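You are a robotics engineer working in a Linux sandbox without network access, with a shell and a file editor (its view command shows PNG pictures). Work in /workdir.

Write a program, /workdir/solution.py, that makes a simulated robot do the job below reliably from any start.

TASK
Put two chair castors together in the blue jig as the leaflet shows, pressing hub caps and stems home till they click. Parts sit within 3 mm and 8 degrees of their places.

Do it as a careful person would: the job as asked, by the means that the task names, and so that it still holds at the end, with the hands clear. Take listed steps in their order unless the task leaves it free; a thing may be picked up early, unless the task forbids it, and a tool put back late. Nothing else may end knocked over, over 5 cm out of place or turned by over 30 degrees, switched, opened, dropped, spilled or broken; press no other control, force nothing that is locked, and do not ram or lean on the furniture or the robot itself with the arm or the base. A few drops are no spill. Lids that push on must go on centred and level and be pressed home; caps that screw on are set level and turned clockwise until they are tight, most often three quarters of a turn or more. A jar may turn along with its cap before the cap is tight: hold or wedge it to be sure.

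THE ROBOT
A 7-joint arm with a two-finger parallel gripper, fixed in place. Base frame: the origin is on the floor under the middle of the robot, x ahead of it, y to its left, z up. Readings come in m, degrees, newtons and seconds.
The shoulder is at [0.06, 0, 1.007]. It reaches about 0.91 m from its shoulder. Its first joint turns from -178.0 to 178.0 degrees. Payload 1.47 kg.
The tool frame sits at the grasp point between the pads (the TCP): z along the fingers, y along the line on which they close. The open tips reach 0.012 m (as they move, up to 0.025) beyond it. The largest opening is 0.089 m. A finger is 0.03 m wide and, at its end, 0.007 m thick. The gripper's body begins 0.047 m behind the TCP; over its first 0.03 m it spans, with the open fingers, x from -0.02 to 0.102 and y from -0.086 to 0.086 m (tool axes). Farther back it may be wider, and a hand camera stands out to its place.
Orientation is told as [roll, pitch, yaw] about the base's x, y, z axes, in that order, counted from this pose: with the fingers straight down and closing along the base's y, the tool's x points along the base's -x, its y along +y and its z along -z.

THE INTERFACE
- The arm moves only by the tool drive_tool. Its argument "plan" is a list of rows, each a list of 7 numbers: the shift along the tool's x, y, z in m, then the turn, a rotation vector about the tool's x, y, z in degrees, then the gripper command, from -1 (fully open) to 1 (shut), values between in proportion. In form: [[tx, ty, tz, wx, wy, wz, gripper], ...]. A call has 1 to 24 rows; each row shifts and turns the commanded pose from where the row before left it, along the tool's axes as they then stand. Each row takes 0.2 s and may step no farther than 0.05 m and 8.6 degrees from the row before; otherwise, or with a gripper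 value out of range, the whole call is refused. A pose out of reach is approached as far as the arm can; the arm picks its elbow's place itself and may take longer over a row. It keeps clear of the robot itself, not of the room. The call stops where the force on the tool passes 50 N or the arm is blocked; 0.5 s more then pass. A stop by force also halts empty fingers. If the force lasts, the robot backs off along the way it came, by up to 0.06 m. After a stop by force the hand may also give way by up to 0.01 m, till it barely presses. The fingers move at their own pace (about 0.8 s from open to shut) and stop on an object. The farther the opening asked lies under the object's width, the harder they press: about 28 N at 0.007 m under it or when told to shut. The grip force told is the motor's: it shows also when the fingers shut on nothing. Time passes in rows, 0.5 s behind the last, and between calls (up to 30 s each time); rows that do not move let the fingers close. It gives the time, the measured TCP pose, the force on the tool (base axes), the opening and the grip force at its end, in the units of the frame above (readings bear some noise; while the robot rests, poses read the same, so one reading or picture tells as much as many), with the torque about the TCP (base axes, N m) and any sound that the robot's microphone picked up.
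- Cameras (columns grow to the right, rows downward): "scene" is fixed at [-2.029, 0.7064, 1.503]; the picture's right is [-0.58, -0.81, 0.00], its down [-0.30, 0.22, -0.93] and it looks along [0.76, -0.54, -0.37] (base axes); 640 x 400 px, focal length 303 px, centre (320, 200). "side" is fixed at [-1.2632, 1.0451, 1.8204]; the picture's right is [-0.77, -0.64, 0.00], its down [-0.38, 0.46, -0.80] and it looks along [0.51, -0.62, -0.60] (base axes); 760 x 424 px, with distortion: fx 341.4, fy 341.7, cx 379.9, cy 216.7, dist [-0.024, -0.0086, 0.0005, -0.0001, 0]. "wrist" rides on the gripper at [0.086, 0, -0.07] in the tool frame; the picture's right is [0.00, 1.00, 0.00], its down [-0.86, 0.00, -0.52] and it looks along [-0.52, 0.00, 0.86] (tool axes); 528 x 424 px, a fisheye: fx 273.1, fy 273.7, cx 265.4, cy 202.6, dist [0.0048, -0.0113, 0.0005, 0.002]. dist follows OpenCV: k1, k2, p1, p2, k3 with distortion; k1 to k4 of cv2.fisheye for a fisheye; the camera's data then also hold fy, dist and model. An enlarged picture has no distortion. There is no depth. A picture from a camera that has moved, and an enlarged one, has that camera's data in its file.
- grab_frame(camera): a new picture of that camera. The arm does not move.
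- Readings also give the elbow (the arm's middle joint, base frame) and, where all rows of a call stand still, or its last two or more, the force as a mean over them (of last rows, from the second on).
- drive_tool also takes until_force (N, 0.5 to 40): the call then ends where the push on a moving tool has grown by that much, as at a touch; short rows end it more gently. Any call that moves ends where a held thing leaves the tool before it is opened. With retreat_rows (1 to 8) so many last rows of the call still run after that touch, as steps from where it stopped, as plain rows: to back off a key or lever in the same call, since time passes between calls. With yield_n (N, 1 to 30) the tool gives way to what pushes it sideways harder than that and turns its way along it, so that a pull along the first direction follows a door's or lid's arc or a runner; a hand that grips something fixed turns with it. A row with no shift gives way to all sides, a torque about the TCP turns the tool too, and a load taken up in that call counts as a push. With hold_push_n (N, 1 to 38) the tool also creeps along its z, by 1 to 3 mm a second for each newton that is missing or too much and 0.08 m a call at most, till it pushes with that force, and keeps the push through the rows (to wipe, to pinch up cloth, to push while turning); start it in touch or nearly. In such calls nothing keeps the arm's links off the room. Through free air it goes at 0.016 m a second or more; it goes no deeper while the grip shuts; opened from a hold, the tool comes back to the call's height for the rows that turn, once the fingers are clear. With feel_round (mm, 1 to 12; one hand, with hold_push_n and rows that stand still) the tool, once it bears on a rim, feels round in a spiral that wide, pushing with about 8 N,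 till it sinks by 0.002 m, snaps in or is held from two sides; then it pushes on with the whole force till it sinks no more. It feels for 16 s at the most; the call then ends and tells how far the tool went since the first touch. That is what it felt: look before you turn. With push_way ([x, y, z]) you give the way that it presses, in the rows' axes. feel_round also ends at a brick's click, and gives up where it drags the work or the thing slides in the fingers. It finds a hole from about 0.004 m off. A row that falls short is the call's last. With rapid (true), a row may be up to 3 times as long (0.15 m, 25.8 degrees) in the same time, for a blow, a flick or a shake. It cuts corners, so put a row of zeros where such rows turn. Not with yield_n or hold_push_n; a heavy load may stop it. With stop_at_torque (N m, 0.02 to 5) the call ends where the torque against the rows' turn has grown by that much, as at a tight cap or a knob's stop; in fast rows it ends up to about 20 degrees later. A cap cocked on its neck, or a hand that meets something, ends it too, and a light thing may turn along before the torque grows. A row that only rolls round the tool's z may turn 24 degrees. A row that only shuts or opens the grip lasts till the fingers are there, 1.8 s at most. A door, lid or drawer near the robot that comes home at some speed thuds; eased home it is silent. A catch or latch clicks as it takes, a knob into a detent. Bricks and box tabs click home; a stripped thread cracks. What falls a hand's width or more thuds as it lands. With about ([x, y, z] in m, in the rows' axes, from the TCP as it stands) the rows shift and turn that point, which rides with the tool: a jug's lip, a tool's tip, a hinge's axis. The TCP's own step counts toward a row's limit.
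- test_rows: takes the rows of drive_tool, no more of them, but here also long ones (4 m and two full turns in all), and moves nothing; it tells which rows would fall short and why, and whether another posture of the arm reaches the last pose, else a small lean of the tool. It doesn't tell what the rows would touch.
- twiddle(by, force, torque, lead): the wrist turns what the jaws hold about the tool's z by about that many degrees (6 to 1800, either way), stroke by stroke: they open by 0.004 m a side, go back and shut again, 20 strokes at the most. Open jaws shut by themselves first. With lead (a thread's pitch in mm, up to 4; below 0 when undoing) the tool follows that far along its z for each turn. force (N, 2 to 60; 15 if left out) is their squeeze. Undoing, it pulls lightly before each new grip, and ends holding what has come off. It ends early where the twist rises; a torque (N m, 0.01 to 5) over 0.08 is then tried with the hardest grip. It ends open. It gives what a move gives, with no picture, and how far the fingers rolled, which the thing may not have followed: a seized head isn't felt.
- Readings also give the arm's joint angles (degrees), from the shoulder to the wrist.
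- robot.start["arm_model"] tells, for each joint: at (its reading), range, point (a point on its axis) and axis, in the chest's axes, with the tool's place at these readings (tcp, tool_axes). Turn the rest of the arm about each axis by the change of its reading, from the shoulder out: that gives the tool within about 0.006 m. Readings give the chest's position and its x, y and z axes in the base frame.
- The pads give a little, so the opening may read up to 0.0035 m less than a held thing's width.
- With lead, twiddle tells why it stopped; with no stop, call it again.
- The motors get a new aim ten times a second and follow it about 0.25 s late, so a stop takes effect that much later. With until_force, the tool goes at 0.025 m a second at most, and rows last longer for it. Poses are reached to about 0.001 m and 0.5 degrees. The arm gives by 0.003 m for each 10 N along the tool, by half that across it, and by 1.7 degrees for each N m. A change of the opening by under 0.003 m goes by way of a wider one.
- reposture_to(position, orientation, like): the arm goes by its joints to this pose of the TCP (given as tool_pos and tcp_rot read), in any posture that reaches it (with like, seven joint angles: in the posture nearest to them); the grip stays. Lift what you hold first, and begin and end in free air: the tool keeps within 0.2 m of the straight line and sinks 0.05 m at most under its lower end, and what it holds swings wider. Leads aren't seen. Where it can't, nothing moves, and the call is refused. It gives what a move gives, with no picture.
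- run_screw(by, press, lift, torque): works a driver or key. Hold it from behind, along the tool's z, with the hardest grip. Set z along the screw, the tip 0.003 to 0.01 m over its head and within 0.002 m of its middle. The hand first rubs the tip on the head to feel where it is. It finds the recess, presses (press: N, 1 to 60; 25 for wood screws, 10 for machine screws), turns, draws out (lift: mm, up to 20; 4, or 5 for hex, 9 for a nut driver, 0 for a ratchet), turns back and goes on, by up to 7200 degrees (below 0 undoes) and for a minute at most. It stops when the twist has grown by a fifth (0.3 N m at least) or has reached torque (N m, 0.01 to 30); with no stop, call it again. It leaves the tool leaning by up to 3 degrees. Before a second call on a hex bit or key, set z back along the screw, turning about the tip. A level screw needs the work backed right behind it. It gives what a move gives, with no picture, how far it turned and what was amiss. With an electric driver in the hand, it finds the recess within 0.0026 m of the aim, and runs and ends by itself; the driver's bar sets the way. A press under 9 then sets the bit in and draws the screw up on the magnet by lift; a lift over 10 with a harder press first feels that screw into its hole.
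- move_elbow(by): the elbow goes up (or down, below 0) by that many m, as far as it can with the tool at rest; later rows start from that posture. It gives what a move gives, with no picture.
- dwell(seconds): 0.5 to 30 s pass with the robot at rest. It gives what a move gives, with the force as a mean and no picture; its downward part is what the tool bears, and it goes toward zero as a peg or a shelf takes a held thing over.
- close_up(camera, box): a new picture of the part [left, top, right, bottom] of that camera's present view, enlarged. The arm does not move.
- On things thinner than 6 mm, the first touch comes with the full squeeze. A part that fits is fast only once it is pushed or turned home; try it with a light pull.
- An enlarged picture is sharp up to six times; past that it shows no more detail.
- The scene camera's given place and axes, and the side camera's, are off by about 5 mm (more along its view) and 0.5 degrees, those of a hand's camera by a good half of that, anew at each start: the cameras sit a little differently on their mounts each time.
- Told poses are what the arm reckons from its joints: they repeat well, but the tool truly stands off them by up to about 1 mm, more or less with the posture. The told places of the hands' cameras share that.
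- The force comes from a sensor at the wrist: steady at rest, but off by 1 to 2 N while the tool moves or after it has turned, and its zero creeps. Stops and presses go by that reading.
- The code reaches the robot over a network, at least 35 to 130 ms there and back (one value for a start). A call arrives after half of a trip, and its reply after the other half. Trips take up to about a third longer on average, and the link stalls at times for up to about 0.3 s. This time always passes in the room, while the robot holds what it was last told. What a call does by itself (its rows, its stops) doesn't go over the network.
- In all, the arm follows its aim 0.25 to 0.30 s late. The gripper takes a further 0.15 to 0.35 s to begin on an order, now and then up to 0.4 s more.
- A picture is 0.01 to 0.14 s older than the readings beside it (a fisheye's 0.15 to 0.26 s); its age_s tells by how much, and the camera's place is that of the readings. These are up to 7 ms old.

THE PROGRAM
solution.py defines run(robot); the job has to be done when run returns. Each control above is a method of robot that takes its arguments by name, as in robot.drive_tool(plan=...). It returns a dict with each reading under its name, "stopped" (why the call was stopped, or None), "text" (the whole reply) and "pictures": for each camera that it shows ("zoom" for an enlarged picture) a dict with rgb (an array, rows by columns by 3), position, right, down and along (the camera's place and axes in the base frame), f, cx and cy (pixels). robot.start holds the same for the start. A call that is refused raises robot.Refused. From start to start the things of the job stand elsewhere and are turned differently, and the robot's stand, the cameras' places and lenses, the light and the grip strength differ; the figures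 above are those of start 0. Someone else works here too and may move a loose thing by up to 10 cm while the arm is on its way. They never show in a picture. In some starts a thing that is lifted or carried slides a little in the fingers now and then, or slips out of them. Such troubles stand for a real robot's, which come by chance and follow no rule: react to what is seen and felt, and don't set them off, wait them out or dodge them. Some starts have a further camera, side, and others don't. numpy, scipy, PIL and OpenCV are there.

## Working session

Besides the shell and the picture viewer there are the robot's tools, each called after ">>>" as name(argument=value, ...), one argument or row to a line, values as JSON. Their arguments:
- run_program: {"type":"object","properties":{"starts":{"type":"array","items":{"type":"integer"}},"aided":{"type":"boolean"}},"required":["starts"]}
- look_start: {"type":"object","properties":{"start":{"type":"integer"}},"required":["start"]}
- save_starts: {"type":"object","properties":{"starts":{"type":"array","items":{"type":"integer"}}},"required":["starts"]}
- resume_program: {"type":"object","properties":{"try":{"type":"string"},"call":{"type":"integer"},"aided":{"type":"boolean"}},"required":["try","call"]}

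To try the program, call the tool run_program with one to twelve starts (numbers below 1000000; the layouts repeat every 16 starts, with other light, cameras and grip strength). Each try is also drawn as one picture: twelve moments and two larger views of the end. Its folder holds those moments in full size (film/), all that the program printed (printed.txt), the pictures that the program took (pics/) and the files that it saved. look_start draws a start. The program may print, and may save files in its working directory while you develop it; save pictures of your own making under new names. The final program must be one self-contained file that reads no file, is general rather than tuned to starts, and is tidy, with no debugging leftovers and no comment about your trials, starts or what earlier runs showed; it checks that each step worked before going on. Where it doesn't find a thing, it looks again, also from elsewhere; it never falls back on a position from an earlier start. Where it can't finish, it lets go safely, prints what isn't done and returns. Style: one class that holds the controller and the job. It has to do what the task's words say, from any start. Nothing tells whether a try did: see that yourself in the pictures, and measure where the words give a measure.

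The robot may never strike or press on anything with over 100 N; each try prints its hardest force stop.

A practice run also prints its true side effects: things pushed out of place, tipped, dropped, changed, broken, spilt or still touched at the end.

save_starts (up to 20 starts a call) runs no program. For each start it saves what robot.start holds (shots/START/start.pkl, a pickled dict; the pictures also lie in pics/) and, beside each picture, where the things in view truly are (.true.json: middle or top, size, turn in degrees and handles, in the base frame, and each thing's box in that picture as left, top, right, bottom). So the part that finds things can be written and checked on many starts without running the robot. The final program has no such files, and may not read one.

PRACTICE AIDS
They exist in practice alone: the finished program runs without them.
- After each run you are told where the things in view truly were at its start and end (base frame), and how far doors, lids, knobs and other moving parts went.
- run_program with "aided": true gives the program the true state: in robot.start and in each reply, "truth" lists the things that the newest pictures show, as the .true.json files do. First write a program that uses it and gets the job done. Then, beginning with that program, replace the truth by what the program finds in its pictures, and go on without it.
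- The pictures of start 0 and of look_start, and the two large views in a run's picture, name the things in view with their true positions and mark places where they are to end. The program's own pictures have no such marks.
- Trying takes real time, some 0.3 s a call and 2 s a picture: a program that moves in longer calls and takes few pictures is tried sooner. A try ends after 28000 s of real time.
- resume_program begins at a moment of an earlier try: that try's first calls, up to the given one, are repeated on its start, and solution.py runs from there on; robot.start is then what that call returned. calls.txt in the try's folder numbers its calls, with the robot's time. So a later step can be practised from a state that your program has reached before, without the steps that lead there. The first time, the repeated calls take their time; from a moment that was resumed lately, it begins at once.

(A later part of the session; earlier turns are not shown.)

```bash
cd /workdir && cat mk.sh && wc -l src/main.py src/x_dev.py && sed -n 1,420p src/main.py
```

```text
cd /workdir/src; cat main.py x_dev.py > ../solution.py; echo "DROP=${1:-0}; SEED=${2:-0}" >> ../solution.py; cd /tmp; python -c "exec(open('/workdir/solution.py').read())"
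 1458 src/main.py
   95 src/x_dev.py
 1553 total
"""Puts two twin-wheel chair castors together in the blue jig.

Everything is found with the wrist camera, by fitting the edges of simple solid models to
enlarged pictures. Poses are 4x4 matrices in the base frame, lengths are in metres except
in the model tables, and angles are in degrees.
"""
from contextlib import suppress
from itertools import product
from types import SimpleNamespace

import cv2
import numpy as np
from numpy.linalg import inv, norm
from scipy.spatial import KDTree
from scipy.spatial.transform import Rotation

MM = 0.001
X, Y, Z = np.eye(3)
DOWN = np.diag([-1.0, 1.0, -1.0])  # the tool's axes at roll, pitch and yaw zero


# ---------------------------------------------------------------- frames

def turn(vector):
    return Rotation.from_rotvec(np.asarray(vector, float), degrees=True).as_matrix()


def rotation_vector(axes):
    return Rotation.from_matrix(axes).as_rotvec(degrees=True)


def frame(origin=(0, 0, 0), axes=np.eye(3)):
    pose = np.eye(4)
    pose[:3, :3], pose[:3, 3] = axes, origin
    return pose


def shift(x=0.0, y=0.0, z=0.0):
    """A plain shift, given in mm."""
    return frame(np.array([x, y, z]) * MM)


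def spin(axis, angle):
    return frame(axes=turn(axis * angle))


def carry(pose, points):
    return np.asarray(points) @ pose[:3, :3].T + pose[:3, 3]


def nudged(pose, step):
    """A pose shifted (mm) and turned about its own origin (degrees), both in base axes."""
    return frame(pose[:3, 3] + step[:3] * MM, turn(step[3:]) @ pose[:3, :3])


def unit(vectors):
    return vectors / (norm(vectors, axis=-1, keepdims=True) + 1e-12)


def angle_between(a, b):
    return np.degrees(np.arccos(np.clip(unit(a) @ unit(b), -1, 1)))


def heading(vector):
    return np.degrees(np.arctan2(vector[1], vector[0]))


def tool_frame(position, angles):
    return frame(position, Rotation.from_euler("xyz", angles, degrees=True).as_matrix() @ DOWN)


def grid(reach, step, axes=(X, Y)):
    """Offsets on a square grid that reaches so far along two axes."""
    ticks = np.arange(-np.ceil(reach / step), np.ceil(reach / step) + 1) * step
    return (ticks[:, None, None] * axes[0] + ticks[:, None] * axes[1]).reshape(-1, 3)


# ---------------------------------------------------------------- solids (sizes in mm)

def box(low, high):
    low, high = np.array(low) * MM, np.array(high) * MM
    return SimpleNamespace(pose=frame((low + high) / 2), half=np.abs(high - low) / 2, profile=None)


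def lathe(profile, pose=np.eye(4), arc=None):
    """Solid of revolution about z; profile lists the (radius, z) corners of its section."""
    profile = np.array(profile, float)
    low = np.array([-profile[:, 0].max(), profile[:, 1].min()]) - 1
    size = np.array([profile[:, 0].max(), profile[:, 1].max()]) + 1 - low
    section = np.zeros(np.ceil(size[::-1] * 20).astype(int), np.uint8)
    for mirror in (1, -1):
        corners = np.round((profile * [mirror, 1] - low) * 20).astype(np.int32)
        cv2.fillPoly(section, [corners], 1)
    field = (cv2.distanceTransform(1 - section, cv2.DIST_L2, 5)
             - cv2.distanceTransform(section, cv2.DIST_L2, 5)) * MM / 20
    return SimpleNamespace(pose=pose, profile=profile * MM, field=field, low=low * MM,
                           arc=None if arc is None else np.radians(arc))


def ring(radius, pose):
    """A bare circle, for a rim or a seam that shows in pictures."""
    return lathe([(0, 0), (radius, 0), (0, 0.01)], pose)


def placed(solids, pose):
    return [SimpleNamespace(**{**vars(s), "pose": pose @ s.pose}) for s in solids]


def distance(solids, points):
    """Distance of points from a set of solids, below zero inside them."""
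    nearest = np.full(points.shape[:-1], np.inf)
    for s in solids:
        p = (points - s.pose[:3, 3]) @ s.pose[:3, :3]
        if s.profile is None:
            q = np.abs(p) - s.half
            d = norm(np.maximum(q, 0), axis=-1) + np.minimum(q.max(-1), 0)
        else:
            r = np.hypot(p[..., 0], p[..., 1])
            cell = (np.stack([r, p[..., 2]], -1) - s.low) * 20 / MM
            index = np.clip(np.round(cell), 0, np.array(s.field.shape[::-1]) - 1)
            d = s.field[index[..., 1].astype(int), index[..., 0].astype(int)]
            d = d + norm(cell - index, axis=-1) * MM / 20
            if s.arc is not None:
                beyond = np.abs(np.arctan2(p[..., 1], p[..., 0]) - s.arc.mean()) - np.ptp(s.arc) / 2
                d = np.where(beyond > 0, np.hypot(np.maximum(d, 0), r * beyond), d)
        nearest = np.minimum(nearest, d)
    return nearest


def edges_of(solid, eye, spacing):
    """Points and tangents on a solid's creases and on its outline as seen from eye."""
    lines, points, tangents = [], [], []
    if solid.profile is None:
        for k in range(3):
            for a, b in ((1, 1), (1, -1), (-1, 1), (-1, -1)):
                lines.append([np.roll([end, a, b], k) * solid.half for end in (-1, 1)])
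    else:
        eye = carry(inv(solid.pose), eye)
        first, last = (-np.pi, np.pi) if solid.arc is None else solid.arc
        for (r, z), (r2, z2) in zip(solid.profile, np.roll(solid.profile, -1, 0)):
            if r > 0:
                n = max(8, int(r * (last - first) / spacing))
                a = first + (np.arange(n) + 0.5) / n * (last - first)
                points.append(np.column_stack([r * np.cos(a), r * np.sin(a), np.full(n, z)]))
                tangents.append(np.column_stack([-np.sin(a), np.cos(a), np.zeros(n)]))
            if min(r, r2) > 0 and abs(z2 - z) > 2 * spacing:
                angles = [] if solid.arc is None else list(solid.arc)
                ratio = (r + (eye[2] - z) * (r2 - r) / (z2 - z)) / (np.hypot(*eye[:2]) + 1e-9)
                if abs(ratio) < 1 and z2 > z:
                    both = np.arctan2(eye[1], eye[0]) + np.array([-1, 1]) * np.arccos(ratio)
                    angles += [a for a in (both + np.pi) % (2 * np.pi) - np.pi if first <= a <= last]
                lines += [[np.array([q * np.cos(a), q * np.sin(a), h]) for q, h in ((r, z), (r2, z2))]
                          for a in angles]
    for a, b in lines:
        n = int(norm(b - a) / spacing)
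        points.append(a + (b - a) * ((np.arange(n) + 0.5) / max(n, 1))[:, None])
        tangents.append(np.tile(unit(b - a), (n, 1)))
    return carry(solid.pose, np.vstack(points)), np.vstack(tangents) @ solid.pose[:3, :3].T


def visible_edges(solids, eye, spacing, screens=()):
    """The edge points of solids that neither they nor the screens hide from eye."""
    points, tangents = (np.vstack(a) for a in zip(*(edges_of(s, eye, spacing) for s in solids)))
    for blockers, steps, depth in ((solids, np.r_[0, np.geomspace(0.4, 70, 40)], -0.12),
                                   (screens, np.arange(1, 90, 2), 0)):
        rays = points[:, None] + unit(eye - points)[:, None] * steps[:, None] * MM
        seen = distance(blockers, rays).min(1, initial=np.inf) > depth * MM
        points, tangents = points[seen], tangents[seen]
    return points, tangents


# ---------------------------------------------------------------- pictures

def make_view(picture, pose):
    """A picture with its lens and its camera's pose (x right, y down, z along the view)."""
    return SimpleNamespace(
        rgb=picture.get("rgb"), pose=pose, maps={}, mask=1.0,
        focal=np.array([picture["f"], picture.get("fy", picture["f"])]),
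        centre=np.array([picture["cx"], picture["cy"]]) - 0.5,
        fisheye=picture["dist"] if picture.get("model") == "fisheye" else None)


def project(view, points):
    p = (np.asarray(points) - view.pose[:3, 3]) @ view.pose[:3, :3]
    if view.fisheye is None:
        return p[..., :2] / np.maximum(p[..., 2:], 1e-3) * view.focal + view.centre
    r = np.hypot(p[..., 0], p[..., 1]) + 1e-12
    angle = np.arctan2(r, p[..., 2])
    bent = angle * np.polyval([*view.fisheye[::-1], 1], angle ** 2)
    return p[..., :2] * (bent / r)[..., None] * view.focal + view.centre


def in_picture(view, pixels, margin=0):
    return ((pixels > margin) & (pixels < np.array(view.rgb.shape[1::-1]) - 1 - margin)).all(-1)


def pixel_size(view, point):
    return (point - view.pose[:3, 3]) @ view.pose[:3, 2] / view.focal[0]


def sample(image, pixels):
    """Interpolated values of an image at any array of pixels, zero outside it."""
    flat = pixels.reshape(-1, 2)
    padded = np.zeros((len(flat) // 1024 + 1, 1024, 2), np.float32)
    padded.reshape(-1, 2)[:len(flat)] = flat
    values = cv2.remap(image, padded, None, cv2.INTER_LINEAR)
    return values.reshape(-1, *image.shape[2:])[:len(flat)].reshape(pixels.shape[:-1] + image.shape[2:])


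def log_colour(view, blur):
    """Brightness, redness and blueness of each pixel, on a log scale."""
    image = np.log(cv2.GaussianBlur(view.rgb.astype(np.float32), (0, 0), blur) + 12)
    grey = image.mean(-1, keepdims=True)
    return np.dstack([grey, (image - grey)[..., ::2]])


def edge_maps(view, blur):
    """Colour gradients, their noise level, and edge directions as doubled angles."""
    if blur not in view.maps:
        image = log_colour(view, blur)
        gx, gy = (cv2.Sobel(image, cv2.CV_32F, *d, ksize=1) / 2 for d in ((1, 0), (0, 1)))
        noise = max(np.median(np.sqrt((gx * gx + gy * gy).sum(-1))), 0.002 / blur)
        gx, gy = gx * view.mask, gy * view.mask
        xx, yy, xy = (gx * gx).sum(-1), (gy * gy).sum(-1), (gx * gy).sum(-1)
        ways = np.dstack([xx - yy, 2 * xy]) / (xx + yy + (3 * noise) ** 2)[..., None]
        view.maps[blur] = SimpleNamespace(gx=gx, gy=gy, noise=noise, ways=ways.astype(np.float32))
    return view.maps[blur]


def normals_at(view, points, tangents):
    pixels = project(view, points)
    along = unit(project(view, points + tangents * 0.1 * MM) - pixels)
    return pixels, np.stack([-along[..., 1], along[..., 0]], -1)


def edge_score(view, points, tangents, shifts, blur):
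    """For each shift of the model edges, how well the picture's edges lie along them (-1 to 1)."""
    middle = points + shifts.mean(0)
    dx, dy = (project(view, middle + tangents * 0.1 * MM) - project(view, middle)).T
    lengths = np.hypot(dx, dy) + 1e-9
    doubled = np.float32([dy ** 2 - dx ** 2, -2 * dx * dy] / lengths / (lengths.sum() + 1e-9)).T
    x, y, z = (np.add.outer(np.float32(shifts @ axis), np.float32((points - view.pose[:3, 3]) @ axis))
               for axis in view.pose[:3, :3].T * np.r_[view.focal, 1][:, None])
    pixels = np.dstack([x / z + np.float32(view.centre[0]), y / z + np.float32(view.centre[1])])
    return sample(edge_maps(view, blur).ways, pixels).reshape(len(shifts), -1) @ doubled.ravel()


def nearest_edges(view, points, tangents, reach):
    """Across each model edge point, the picture's edge: its pixel, normal and weight."""
    maps = edge_maps(view, 1.0)
    pixels, normals = normals_at(view, points, tangents)
    steps = np.arange(-reach - 0.5, reach + 0.6, 0.5)
    strip = pixels[:, None] + normals[:, None] * steps[:, None]
    slope = 0
    for aside in (-1.5, 0, 1.5):
        at = strip + (normals[:, ::-1] * [aside, -aside])[:, None]
        slope = slope + sample(maps.gx, at) * normals[:, None, :1] + sample(maps.gy, at) * normals[:, None, 1:]
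    strength = norm(slope, axis=-1) / 3 / maps.noise
    left, mid, right = strength[:, :-2], strength[:, 1:-1], strength[:, 2:]
    merit = np.sqrt(mid) * np.exp(-(steps[1:-1] / reach) ** 2) * ((mid > left) & (mid >= right))
    best = np.arange(len(points)), merit.argmax(1)
    left, mid, right = left[best], mid[best], right[best]
    offset = steps[1:-1][best[1]] + np.clip((left - right) / (left - 2 * mid + right - 1e-9), -1, 1) / 4
    weight = np.clip((mid - 1.5) / 3, 0, 1) * (merit[best] > 0) * in_picture(view, pixels, reach + 3)
    return pixels + normals * offset[:, None], normals, weight


def model_edges(view, solids, pose, screens=(), spacing=None):
    """A model's edges that show in a view, in the model's own frame."""
    back = inv(pose)
    spacing = spacing or max(0.6 * MM, 4 * pixel_size(view, pose[:3, 3]))
    points, tangents = visible_edges(solids, carry(back, view.pose[:3, 3]), spacing, placed(screens, back))
    shown = in_picture(view, project(view, carry(pose, points)))
    return points[shown], tangents[shown]


def search(view, solids, poses, reach, screens=(), axes=(X, Y)):
    """The best match of a model, at one of several poses shifted up to reach along two axes."""
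    size = pixel_size(view, poses[0][:3, 3])
    step = max(size * 1.5, reach / 20)
    blur = round(max(1.0, 0.7 * step / size), 1)
    shifts, best = grid(reach, step, axes), (-np.inf, None)
    for pose in poses:
        points, tangents = model_edges(view, solids, pose, screens, max(1.5 * MM, 5 * size))
        scores = edge_score(view, carry(pose, points), tangents @ pose[:3, :3].T, shifts, blur)
        if scores.max() > best[0]:
            best = (scores.max(), frame(shifts[scores.argmax()]) @ pose)
    return best[1]


def fit_edges(terms, slack, reaches=(6, 4, 2.5, 2), step=None):
    """Fits models to pictures. A term is (view, solids, screens, place), where place turns the
    unknowns into the model's pose; slack tells how far each unknown may be from zero.

    Returns the unknowns and, for each term, the share of its edges that the picture bears out."""
    slack = np.maximum(np.array(slack, float), 1e-3)
    step = np.zeros(len(slack)) if step is None else step
    edges = [model_edges(view, solids, place(step), screens) for view, solids, screens, place in terms]

    def misses(step):
        return [((project(view, carry(place(step), points)) - pixels) * normals).sum(1)
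                for (view, _, _, place), (points, _), (pixels, normals, _) in zip(terms, edges, found)]

    for reach in reaches:
        found = [nearest_edges(view, carry(place(step), points), tangents @ place(step)[:3, :3].T, reach)
                 for (view, _, _, place), (points, tangents) in zip(terms, edges)]
        weight = np.concatenate([f[2] for f in found])
        miss = np.concatenate(misses(step))
        slopes = np.column_stack([(np.concatenate(misses(step + d)) - miss) / 0.01
                                  for d in np.eye(len(step)) * 0.01])
        for _ in range(5):
            w = 0.1 * weight / (1 + (miss / (0.3 * reach)) ** 2) ** 2
            change = -np.linalg.solve(slopes.T * w @ slopes + np.diag(slack ** -2),
                                      slopes.T @ (w * miss) + step / slack ** 2)
            step, miss = step + change, miss + slopes @ change
    return step, [np.sum(f[2] * (np.abs(m) < 1.2)) / max(len(m), 30) for f, m in zip(found, misses(step))]


def refine(view, solids, pose, slack, screens=(), reaches=(6, 4, 2.5, 2)):
    """A model's pose fitted to one picture, and how well it fits (0 to 1)."""
    step, (quality,) = fit_edges([(view, solids, screens, lambda s: nudged(pose, s))], slack, reaches)
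    return nudged(pose, step), quality


# ---------------------------------------------------------------- the hand

OPEN = 89  # the widest opening, in mm
HAND_PATCH = np.s_[-30:, 200:330]  # where the hand's own grey shows in a wide view


def finger_tip(gap):
    """How far the finger tips stand beyond the TCP at an opening (both in mm)."""
    return np.sqrt(55 ** 2 - (gap / 2 - 9) ** 2) - 30


def pad_face(gap, side):
    end = finger_tip(gap) - 1.45
    return [box((-14.6, side * gap / 2, end - 37.25), (14.6, side * (gap / 2 + 0.01), end))]


def fingers(gap):
    tip = finger_tip(gap)
    return [box((-half, side * gap / 2, tip - top), (half, side * (gap / 2 + thick), tip - end))
            for side in (-1, 1)
            for half, thick, end, top in ((15, 7, 0, 12), (16, 12, 12, 36), (17, 22, 36, 75))]


PALM = [box((-20, -86, -77), (102, 86, -47)), box((-50, -60, -260), (105, 60, -77))]


def outline_points(solids, spacing=2):
    return np.vstack([np.empty((0, 3))] + [edges_of(solid, X, spacing * MM)[0] for solid in solids])


PALM_POINTS = np.vstack([outline_points(PALM, 12), grid(1, 0.2) * [0.061, 0.086, 0] + [0.041, 0, -0.047]])


def corners(boxes):
    return np.vstack([carry(b.pose, np.array(list(product((-1, 1), repeat=3))) * b.half) for b in boxes])


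def grip_command(gap):
    """The gripper command for an opening in mm; zero asks for the full squeeze."""
    return float(np.clip((44.4 - gap) / 44.6, -1, 1)) if gap else 1.0


# ---------------------------------------------------------------- the jig and the parts
# The jig's origin is the middle of its top; x runs along it and y from the posts to the backstops.

JIG_HEIGHT, BOARD_HEIGHT = 16, 12
CELL = 4 * MM  # of the map of what stands round the jig
STATIONS = [shift(-70, 10), shift(50, 10)]
STATION = [box((-12, 28.5, 0), (11, 39.8, 36)), box((2, -55.5, 0), (7.5, -48, 25)),
           box((30, -55.5, 0), (35.5, -48, 25)), ring(11.9, np.eye(4))]
MARKS = [*[ring(4, shift(x, y, 1.3)) for x in (-113, 113) for y in (-51, 51)],
         *[solid for station in STATIONS for solid in placed(STATION, station)]]
JIG = [box((-121.6, -60, -JIG_HEIGHT), (121.6, 60, 0)), *MARKS]
JIG_POINTS = np.vstack([outline_points(JIG), grid(0.06, 0.003) * [2, 1, 1]])

ALONG_Y = spin(X, -90)
SOCKET = shift(19.1, 0, 5.5) @ ALONG_Y
AXLE = [lathe([(0, 0), (10.2, 0), (11, 0.8), (11, 4), (4, 4), (4, 56.6), (2.8, 57.8), (0, 57.8)])]
WHEEL = [lathe([(4.25, 0), (26, 0), (27.5, 1.5), (27.5, 16.5), (26, 18), (23, 18), (21, 16), (14, 16),
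                (12, 18), (5.3, 18), (4.25, 17)])]
BODY = [lathe([(4.25, 0), (21, 0), (21, 5.8), (5.2, 5.8), (4.25, 4.8)]),
        lathe([(29, -8), (32.1, -8), (32.1, 18.8), (29, 18.8)], arc=(-40, 40)),
        lathe([(6.8, -57.8), (10.4, -57.8), (10.4, -30), (7.7, -27.2), (0, -27.2), (0, -38),
               (5.25, -38), (5.25, -56.4)], SOCKET),
        box((8.9, -28, 0.3), (28.9, 0, 5.5))]
DISC = [lathe([(4.25, 0), (15, 0), (15, 5), (5.3, 5), (4.25, 4)])]
CAP = [lathe([(5.3, 0), (11, 0), (11, 10.4), (9.5, 12), (0, 12), (0, 10), (4.2, 10), (4.2, 1.1)])]
STEM = [lathe([(0, -28), (4, -28), (5.55, -26.4), (5.55, -22.5), (5.55, -19.9), (5.55, -2.7), (8.1, -2.7),
               (8.1, 0), (5, 0), (5, 16.7), (3.8, 17.9), (0, 17.9)], ALONG_Y)]


# ---------------------------------------------------------------- the kinds of part

def sphere(count):
    """Directions spread evenly all round."""
    z, angle = np.linspace(-1, 1, count), np.arange(count) * np.pi * (3 - np.sqrt(5))
    return np.column_stack([np.sqrt(1 - z ** 2) * np.cos(angle), np.sqrt(1 - z ** 2) * np.sin(angle), z])


UPS = KDTree(sphere(4000))


def unrest(points):
    """For each of the UPS, how far from upright a part is with that side up, and is once it has toppled from there.

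    points outline the part round its centre of mass."""
    near = UPS.query(UPS.data, 25)[1]
    heights = -(points @ UPS.data.T).min(0)
    rest = near[np.arange(UPS.n), heights[near].argmin(1)]
    for _ in range(6):
        rest = rest[rest]
    tilts = angle_between(UPS.data, Z)
    return tilts + tilts[rest][near].mean(1) / 2


def make_kind(name, solids, middle, probes, height, tumbles, grips, width, handles,
```

```bash
cd /workdir && sed -n 420,800p src/main.py
```

```text
def make_kind(name, solids, middle, probes, height, tumbles, grips, width, handles,
              tint=(0, 0, 0), spread=(2, 0.18, 0.18), axes=(2,), two_sided=False, shiny=False, stand=()):
    """A kind of part, upright in its own frame (the stem lies along y). Sizes are in mm.

    middle: its centre of mass; probes: points in it that show its tint
    height: how far over the table it is laid out; tumbles: the turns about x and y that it may lie in otherwise
    grips: where the finger tips may meet it to fit it, the surest first; width: the opening there
    handles: where it can be taken to turn it over: a frame, the width there, and the steps to try about its z
    tint, spread: its brightness, redness and blueness against the hand's grey, and how far each may be off
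    axes: those of its axes whose direction matters; two_sided: whether it fits either way up
    shiny: whether highlights blur its outline; stand: the pegs or rests that it is laid out on
    """
    kind = SimpleNamespace(
        name=name, solids=solids, points=outline_points(solids), stand=outline_points(stand),
        middle=np.array(middle) * MM, probes=np.array(probes) * MM, tint=np.array(tint), spread=np.array(spread),
        axes=list(axes), round=axes == (2,), two_sided=two_sided, enough=0.5 if shiny else 0.6,
        grips=[shift(*grip) for grip in grips], width=width, handles=handles)
    kind.levels = np.array([0, BOARD_HEIGHT * MM, JIG_HEIGHT * MM, lowest(kind, shift(z=height))])
    kind.unrest = unrest(kind.points - kind.middle)
    kind.laid_out = [(shift(z=height), 360 if kind.round else 10)]
    kind.tumbled = [(frame(-Z * lowest(kind, pose)) @ pose, 360 if kind.round and x % 180 == 0 else 12)
                    for x, y in tumbles for pose in [spin(X, x) @ spin(Y, y)]]
    return kind


def lowest(kind, pose):
    return carry(pose, kind.points)[:, 2].min()


def turned(kind, pose, other):
    """The angle between two poses of a part, leaving out turns that make no difference to it."""
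    return max(angle_between(pose[:3, k], other[:3, k]) for k in kind.axes)


def hand_on(kind, pose, grip, yaw, tilt):
    """The tool pose that grips a part for fitting. A tilted hand takes it near the pads' lower corner."""
    across = np.clip(0.6 * tilt, -9, 9)
    rise = (15 - abs(across)) * np.sin(np.radians(abs(tilt)))
    return (pose @ grip @ shift(z=rise) @ spin(Z, yaw) @ spin(Y, tilt) @ frame(axes=DOWN)
            @ shift(across, 0, -finger_tip(kind.width)))


def cross(radius, z):
    return [(radius, 0, z), (-radius, 0, z), (0, radius, z), (0, -radius, z)]


def tipped(first, last):
    return [(x, 0) for x in range(first, last + 1, 15)]


KINDS = {kind.name: kind for kind in (
    make_kind("axle", AXLE, middle=(0, 0, 20), probes=cross(8, 3), height=0, tumbles=tipped(0, 120) + [(97, 0)],
              grips=[(0, 0, 26)], width=8, handles=[(shift(z=z), 8, 15) for z in (22, 31, 40, 49)], shiny=True),
    make_kind("wheel", WHEEL, middle=(0, 0, 9), probes=cross(17, 14), height=0, tumbles=tipped(0, 90),
              grips=[(0, 0, 4), (0, 0, 8)], width=55, handles=[(shift(z=z), 55, 15) for z in (9, 13)],
              two_sided=True),
    make_kind("body", BODY, middle=(14, -17, 4), probes=[*cross(13, 4), (19, -25, 4), (19, -45, 6)], height=22.5,
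              tumbles=list(product(range(-60, 61, 20), range(-170, 171, 20))),
              grips=[(5.5, 0, -6), (5.5, 0, 0.8)], width=53,
              handles=[(shift(y=-40) @ SOCKET, 21, 15), (shift(y=-50) @ SOCKET, 21, 15), (shift(z=3), 42, 15),
                       *[(shift(x, 0, z) @ spin(Z, 90), width, 180)
                         for x, z, width in ((5.5, 3, 53), (28.5, 14, 7.5), (28.5, -4, 7.5))]],
              tint=(-1.5, 0, 0), spread=(1.25, 0.2, 0.2), axes=(0, 2),
              stand=[ring(15, np.eye(4)), ring(4, shift(z=7)), box((10, -52, -10), (28, -34, -4))]),
    make_kind("disc", DISC, middle=(0, 0, 2.5), probes=cross(10, 3), height=20, tumbles=tipped(0, 90),
              grips=[(0, 0, -5), (0, 0, 0.8)], width=30, handles=[(shift(z=2.5), 30, 15)],
              tint=(-0.3, 0.6, -0.5), spread=(1, 0.3, 0.35), two_sided=True, stand=[box((-6, -6, -8), (6, 6, 3))]),
    make_kind("cap", CAP, middle=(0, 0, 6), probes=cross(7, 7), height=0, tumbles=tipped(0, 180),
              grips=[(0, 0, 1.2)], width=22, handles=[(shift(z=5.5), 22, 15)],
              tint=(-0.2, 0.15, -0.42), spread=(1, 0.17, 0.3)),
    make_kind("stem", STEM, middle=(0, -5, 0), probes=[(0, y, 0) for y in (-5, -15, 5, 13)], height=28,
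              tumbles=tipped(-90, 90), grips=[(0, -37, -9), (0, -30, -4.5)], width=11,
              handles=[(shift(y=y) @ ALONG_Y, 11, 15) for y in (-20, 13)], axes=(1,), shiny=True,
              stand=[box((-12, -22, -16), (12, -13, 4)), box((-12, 9, -16), (12, 17, 4))]))}

# The leaflet's steps: the part, its seat in a station, the height that the finger tips must stay over,
# and how far the part travels in its pocket, down the axle or into the socket.
LEAFLET = [("axle", shift(z=-4), 0, 4), ("wheel", shift(), 0, 54), ("body", shift(z=18), 18, 36),
           ("disc", shift(z=24), 24, 30), ("wheel", shift(z=29), 37, 25), ("cap", shift(z=47), 47, 7),
           ("stem", shift(19.1, -57.8, 23.5), 0, 18)]
MOST_TRIES = 12  # at one step


def make_step(jig, station, name, seat, floor, depth):
    """One part's place in one castor. It goes in against the direction out."""
    out = -jig[:3, 1] if name == "stem" else Z
    return SimpleNamespace(
        kind=KINDS[name], pose=jig @ STATIONS[station] @ seat, station=station, floor=floor, depth=depth,
        out=out, across=np.array([jig[:3, 0], np.cross(out, jig[:3, 0])]), sideways=name == "stem",
        clicks=name in ("cap", "stem"), tries=0, done=False)


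# ---------------------------------------------------------------- seeing parts
# A part is anything with a kind and a pose.

def middle_of(part):
    return carry(part.pose, part.kind.middle)


def apart(one, other):
    return norm((middle_of(one) - middle_of(other))[:2])


def on_level(view, pixels, height):
    """Where the rays through pixels of an enlarged picture meet a level plane."""
    rays = np.concatenate([(pixels - view.centre) / view.focal, np.ones_like(pixels[..., :1])], -1)
    rays = rays @ view.pose[:3, :3].T
    return view.pose[:3, 3] + rays * (height - view.pose[2, 3]) / np.minimum(rays[..., 2:], -0.2)


def stands_out(view, solids, pose):
    """The share of a model's border that is clearly lighter in a picture than the model itself."""
    inside, light = np.zeros(view.rgb.shape[:2], np.uint8), log_colour(view, 1.0)[..., 0]
    for solid in solids:
        cv2.fillConvexPoly(inside, cv2.convexHull(np.int32(project(view, carry(pose, outline_points([solid]))))), 1)
    border = cv2.dilate(inside, np.ones((9, 9))) > cv2.dilate(inside, np.ones((5, 5)))
    return np.mean(light[border] > np.median(light[inside > 0]) + 0.3) if border.any() else 0


def likeness(view, kind, pose, blur=1.0, screens=()):
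    """How well a picture shows a part at a pose, from 0 to 1.

    A body should be darker than what is round it, a stem show its brass ring, and a cap its bore at the right end."""
    eye = carry(inv(pose), view.pose[:3, 3])
    points, tangents = visible_edges(kind.solids, eye, 1.5 * MM, placed(screens, inv(pose)))
    score = edge_score(view, carry(pose, points), tangents @ pose[:3, :3].T, np.zeros((1, 3)), blur)[0]
    if kind.name == "body":
        score += 0.7 * max(stands_out(view, kind.solids, pose) - 0.5, 0)
    if kind.name == "stem":
        round_it = np.array([turn(Y * a) @ unit(eye * [1, 0, 1]) for a in range(-50, 51, 25)]) * 5.5
        bands = carry(pose, (round_it + np.array([-25, -21.2, -16])[:, None, None] * Y) * MM)
        yellow = (sample(log_colour(view, 1.0), project(view, bands)) @ [0, 1, -1]).mean(1)
        score += np.clip(yellow @ [-0.5, 1, -0.5], 0, 0.4) - 0.15
    if kind.name == "cap" and abs(unit(eye)[2]) > 0.35:
        end = np.array([*cross(8, 0), *cross(2.5, 0)]) + Z * 12 * (eye[2] > 0)
        rim, middle = sample(log_colour(view, 1.0), project(view, carry(pose, end * MM)))[:, 0].reshape(2, 4)
        score -= 0.3 * ((rim.mean() - middle.mean() > 0.2) == (eye[2] > 0))
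    return score


def jiggle(views, kind, pose, screens, pace):
    """The pose that best suits several pictures, on a grid of small shifts (pace, mm) and turns round a pose.

    This frees a fit that has caught on the highlight of a shiny part."""
    shifts = (grid(4, 1)[:, None] + np.arange(-4, 5)[:, None] * Z).reshape(-1, 3) * pace * MM
    edges = [(view, *model_edges(view, kind.solids, pose, screens, 1.5 * MM)) for view in views]
    guesses = [pose @ frame(kind.middle, turn(swing * pace)) @ frame(-kind.middle)
               for swing in grid(4, 2, np.delete(np.eye(3), kind.axes[-1], 0))]
    scores = np.array([sum(edge_score(view, carry(guess, points), tangents @ guess[:3, :3].T, shifts, 1.5)
                           for view, points, tangents in edges) for guess in guesses])
    row, column = np.unravel_index(scores.argmax(), scores.shape)
    return frame(shifts[column]) @ guesses[row]


def rough_poses(view, kind, lies, floor, grey):
    """Poses, the likeliest first, at which a picture has the tint and about the edges of a part."""
    size = pixel_size(view, on_level(view, view.centre, floor))
    pace = max(2, round(1.8 * MM / size))
    blur = round(0.55 * pace, 1)
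    tinted = np.float32((np.abs(log_colour(view, 2.0) - grey - kind.tint) < kind.spread).all(-1))
    edgy = cv2.GaussianBlur(norm(edge_maps(view, blur).ways, axis=-1), (0, 0), 7 * MM / size) > 0.1
    pixels = np.argwhere((tinted * edgy)[::pace, ::pace])[:, ::-1] * float(pace)
    cells = (pixels * size // 0.07) @ [1, 100]
    found = []
    for cell, (lie, yaw_step) in product(np.unique(cells), lies):
        spots = on_level(view, pixels[cells == cell], floor + carry(lie, kind.probes[0])[2])
        outlines = {}
        for yaw in range(0, 360, yaw_step):
            pose = spin(Z, yaw) @ lie
            probes = carry(pose, kind.probes)
            origins = spots - probes[0]
            origins = origins[sample(tinted, project(view, origins[:, None] + probes)).min(1) > 0.5]
            if not len(origins):
                continue
            if yaw // 90 not in outlines:
                eye = carry(inv(pose), view.pose[:3, 3] - origins.mean(0))
                outlines[yaw // 90] = visible_edges(kind.solids, eye, 3 * MM)
            points, tangents = outlines[yaw // 90]
            edges = carry(pose, points), tangents @ pose[:3, :3].T
            rough = edge_score(view, *(e[::len(e) // 24 + 1] for e in edges), origins, blur)
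            origins = origins[np.argsort(-rough)[:40]]
            scores = edge_score(view, *edges, origins, blur)
            while scores.max() > 0.22:
                best = origins[scores.argmax()]
                found.append((scores.max(), frame(best) @ pose))
                scores[norm(origins - best, axis=1) < 0.015] = 0
    return [pose for _, pose in sorted(found, key=lambda f: -f[0])[:600]]


def spot(view, kind, lies, floor, grey):
    """The parts of a kind that an enlarged picture may show, each with its merit, the best first."""
    tried, parts, lean = [], [], 0 if lies is kind.laid_out else 5
    for pose in rough_poses(view, kind, lies, floor, grey):
        here = [other for other in tried if norm(carry(other - pose, kind.middle)) < 0.02]
        if len(tried) > 11 + 3 * lean or len(here) > 2 + lean or any(turned(kind, pose, other) < 25 for other in here):
            continue
        tried.append(pose)
        pose, quality = refine(view, kind.solids, search(view, kind.solids, [pose], 5 * MM),
                               [3, 3, 6, lean, lean, 4], reaches=(5, 4, 3, 2, 2))
        parts.append(SimpleNamespace(kind=kind, pose=pose, merit=(likeness(view, kind, pose) + quality) / 2))
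    return sorted(parts, key=lambda part: -part.merit)


def off_colour(view, table, grey):
    """Points on the boards, boxes and whatever else a picture shows to differ in colour from the table."""
    pixels = np.mgrid[:view.rgb.shape[1]:4, :view.rgb.shape[0]:4].reshape(2, -1).T * 1.0
    colour = sample(log_colour(view, 1.5), pixels) - grey
    odd = (norm(colour[:, 1:], axis=1) > 0.17) | (colour[:, 0] > np.median(colour[:, 0]) + 0.5)
    wood = (np.abs(colour[odd, 1:] - [0.2, -0.22]) < 0.18).all(1)
    return on_level(view, pixels[odd], table + np.where(wood, BOARD_HEIGHT, 19)[:, None] * MM)


def changes(view, earlier, table, places):
    """A mask of where a picture differs from an earlier one from nearly the same spot, and round some places."""
    pixels = np.mgrid[:view.rgb.shape[1], :view.rgb.shape[0]].T * 1.0
    there = project(earlier, on_level(view, pixels, table + 0.01))
    now, before = log_colour(view, 1.5), sample(log_colour(earlier, 1.5), there)
    drift = cv2.medianBlur(np.uint8(np.clip((now - before)[::8, ::8] * 100 + 128, 0, 255)), 31)
    now -= (cv2.resize(np.float32(drift), now.shape[1::-1]) - 128) / 100
    near = np.ones((7, 7))
    excess = np.maximum(now - cv2.dilate(before, near), cv2.erode(before, near) - now)
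    changed = ((excess > [0.08, 0.06, 0.06]).any(-1) & in_picture(earlier, there, 5)).astype(np.uint8)
    changed = cv2.dilate(cv2.morphologyEx(changed, cv2.MORPH_OPEN, np.ones((3, 3))), np.ones((21, 21)))
    for place in places:
        changed |= norm(pixels - project(view, place), axis=-1) * pixel_size(view, place) < 0.045
    return np.float32(changed)[..., None]


# ---------------------------------------------------------------- the controller and the job

class Stuck(Exception):
    """A step that could not be done."""


class Dropped(Exception):
    """The part has left the fingers."""


class CastorJob:
    """Drives the arm, keeps track of the table, and works through the leaflet for both castors."""

    def __init__(self, robot):
        self.robot = robot
        self.command = grip_command(OPEN)  # what the gripper was last told
        self.grip = None  # how the part in the fingers is held
        self.home = False  # whether that part has clicked home
        self.jig = self.table = self.yaw = self.grey = None
        self.steps, self.troubles = [], {}  # troubles: why a station was given up
        self.parts = []  # the loose parts that are known
        self.stands = []  # the parts as first seen, which tell where their pegs and rests are
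        self.tiles = []  # the points of the survey, each with its picture
        self.blocked = []  # tool poses at which a grip failed
        self.clutter = np.empty((0, 3))  # points on the other things between the parts
        self.area = np.array([[-0.3, -0.2], [0.3, 0.06]])  # corners of the parts' area, in the jig's frame
        self.overview = self.last_place = None  # the latest picture round a part, and where one last was
        self.note(robot.start)
        self.lens = robot.start["pictures"]["wrist"]
        told = np.column_stack([self.lens[k] for k in ("right", "down", "along")])
        self.mount = inv(self.tool) @ frame(self.lens["position"], Rotation.from_matrix(told).as_matrix())
        model = robot.start["arm_model"]
        joints, hand_axis = np.array(model["point"]), np.array(model["axis"][6])
        chest = frame(robot.start["chest position"], np.array(robot.start["chest axes"]).T)
        self.shoulder = carry(chest, joints[1])
        self.upper_arm, self.forearm = norm(joints[3] - joints[1]), norm(joints[4] - joints[3])
        self.forearm_skew = angle_between(joints[4] - joints[3], np.array(model["axis"][4]))
        hand = np.array(model["tcp"]) - joints[4]
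        self.hand_length, self.wrist_offset = hand @ hand_axis, norm(np.cross(hand, hand_axis))

    # ------------------------------------------------------------ arm

    def note(self, reply):
        """Takes in the readings of a reply; raises Dropped if the fingers have lost their part."""
        self.reply = reply
        self.tool = tool_frame(reply["tool_pos"], reply["tcp_rot"])
        self.gap = reply["finger_gap"] / MM
        self.home |= "snap" in str(reply.get("heard"))
        if self.grip and self.gap < self.grip.width - 4:
            raise Dropped
        return reply

    def wrist_at(self, pose):
        """Where the wrist stands, seen from the shoulder, with the tool at a pose."""
        flange = pose[:3, 3] - pose[:3, 2] * self.hand_length - self.shoulder
        return flange - unit(flange - (flange @ pose[:3, 2]) * pose[:3, 2]) * self.wrist_offset

    def spare_reach(self, pose):
        """How much farther the arm could stretch with the tool at a pose."""
        return self.upper_arm + self.forearm - norm(self.wrist_at(pose))

    def wrist_bend(self, pose):
        """About how far the hand is bent in from the forearm's line. Below zero the wrist may flip over."""
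        wrist = self.wrist_at(pose)
        cosine = (self.forearm ** 2 + wrist @ wrist - self.upper_arm ** 2) / (2 * self.forearm * norm(wrist))
        forearm = angle_between(wrist, -Z) - np.degrees(np.arccos(np.clip(cosine, -1, 1))) - self.forearm_skew
        return forearm - heading([-pose[2, 2], pose[:2, 2] @ unit(wrist[:2])])

    def coordinates(self, pose):
        """Position and angles of a tool pose, the yaw unwound as the last joint needs it."""
        angles = Rotation.from_matrix(pose[:3, :3] @ DOWN).as_euler("xyz", degrees=True)
        outward = heading(pose[:3, 3] - self.shoulder)
        angles[2] = outward - (outward - angles[2]) % 360
        return np.r_[pose[:3, 3], angles]

    def move(self, goal, speed=0.2, settle=0, **options):
        """Drives the tool straight to a pose, easing in and out."""
        start, end = self.coordinates(self.tool), self.coordinates(goal)
        need = max(norm(end[:3] - start[:3]) / (speed * 0.2), np.abs(end[3:] - start[3:]).sum() / 8)
        count = int(np.ceil(need)) + (2 if need > 1 else 0)
        paces = np.minimum(np.minimum(np.arange(count), np.arange(count)[::-1]) + 1, 3)
        while count and need * paces.max() > paces.sum():
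            paces = np.insert(paces, len(paces) // 2, paces.max())
        rows, last = [], self.tool
        for share in np.cumsum(paces) / paces.sum():
            step = inv(last) @ tool_frame(*np.split(start + share * (end - start), 2))
            way, swing = np.round(step[:3, 3], 3), np.round(rotation_vector(step[:3, :3]) * 2) / 2
            rows.append([*map(float, way), *map(float, swing), self.command])
            last = last @ frame(way, turn(swing))
        rows += [[0.0] * 6 + [self.command]] * settle
        if not np.any(np.array(rows).reshape(-1, 7)[:, :6]) and not settle:
            return self.reply
        for first in range(0, len(rows), 24):
            if self.note(self.robot.drive_tool(plan=rows[first:first + 24], **options))["stopped"]:
                break
        return self.reply

    def raise_elbow(self):
        """Puts the elbow back on top, as it creeps sideways over many moves."""
        if abs(self.reply["joint angles"][2]) > 25:
            self.note(self.robot.move_elbow(by=0.3))

    def is_twisted(self):
        joints = self.reply["joint angles"]
        return abs(joints[2]) > 50 or abs(joints[4]) > 90

    def untwist(self):
        """Brings the arm back to its usual posture, high over the near side of the table."""
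        outward = heading(self.jig[:3, 3] - self.shoulder)
        position = np.r_[(self.shoulder + turn(Z * outward) @ X * 0.42)[:2], self.table + 0.36]
        self.travel(tool_frame(position, (0, 0, outward - 180)))
        with suppress(self.robot.Refused):
            self.note(self.robot.reposture_to(position=position.tolist(), orientation=[0, 0, float(outward - 180)],
                                              like=[float(outward), 0, 0, 110, 0, 70, 0]))

    # ------------------------------------------------------------ camera

    def wide_view(self):
        return make_view(self.robot.grab_frame(camera="wrist")["pictures"]["wrist"],
                         self.tool @ self.mount)

    def zoom(self, point, radius):
        """An enlarged picture of what lies within radius of a point."""
        lens = make_view(self.lens, self.tool @ self.mount)
        size = np.array(lens.rgb.shape[1::-1])
        half = np.clip(lens.focal[0] * np.arctan(radius / norm(point - lens.pose[:3, 3])),
                       size[0] / 12, size[1] / 2)
        middle = np.clip(project(lens, point), half, size - half)
        reply = self.robot.close_up(camera="wrist", box=[int(x) for x in (*(middle - half), *(middle + half))])
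        return make_view(reply["pictures"]["zoom"], self.tool @ self.mount)

    def vantage(self, point, distance, yaw, above_middle=18):
        """A tool pose from which the camera sees a point clear of the fingers, leaning if it must."""
        sight = self.mount[:3, :3] @ turn(X * above_middle) @ Z
        for lean in range(0, 60, 5):
            axes = turn(unit(np.cross(point - self.shoulder, Z)) * lean) @ turn(Z * yaw) @ DOWN
            pose = frame(point - axes @ (sight * distance + self.mount[:3, 3]), axes)
            if self.spare_reach(pose) > 0.025:
                break
        return pose

    # ------------------------------------------------------------ the jig

    def sight_jig(self, view):
        """The pose that the jig would have if it were the largest blue patch in a wide view."""
        colour = log_colour(view, 1.0)
        blueness = colour[..., 2] - colour[..., 1]
        blue = (blueness > np.median(blueness[HAND_PATCH]) + 0.27).astype(np.float32)
        rays = grid(1.6, 0.008) - Z
        seen = sample(blue, project(view, view.pose[:3, 3] + rays)) > 0.5
        seen &= rays @ view.pose[:3, 2] > 0.45 * norm(rays, axis=1)
        mask = seen.reshape(int(np.sqrt(len(rays))), -1).astype(np.uint8)
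        count, labels, stats, _ = cv2.connectedComponentsWithStats(
```

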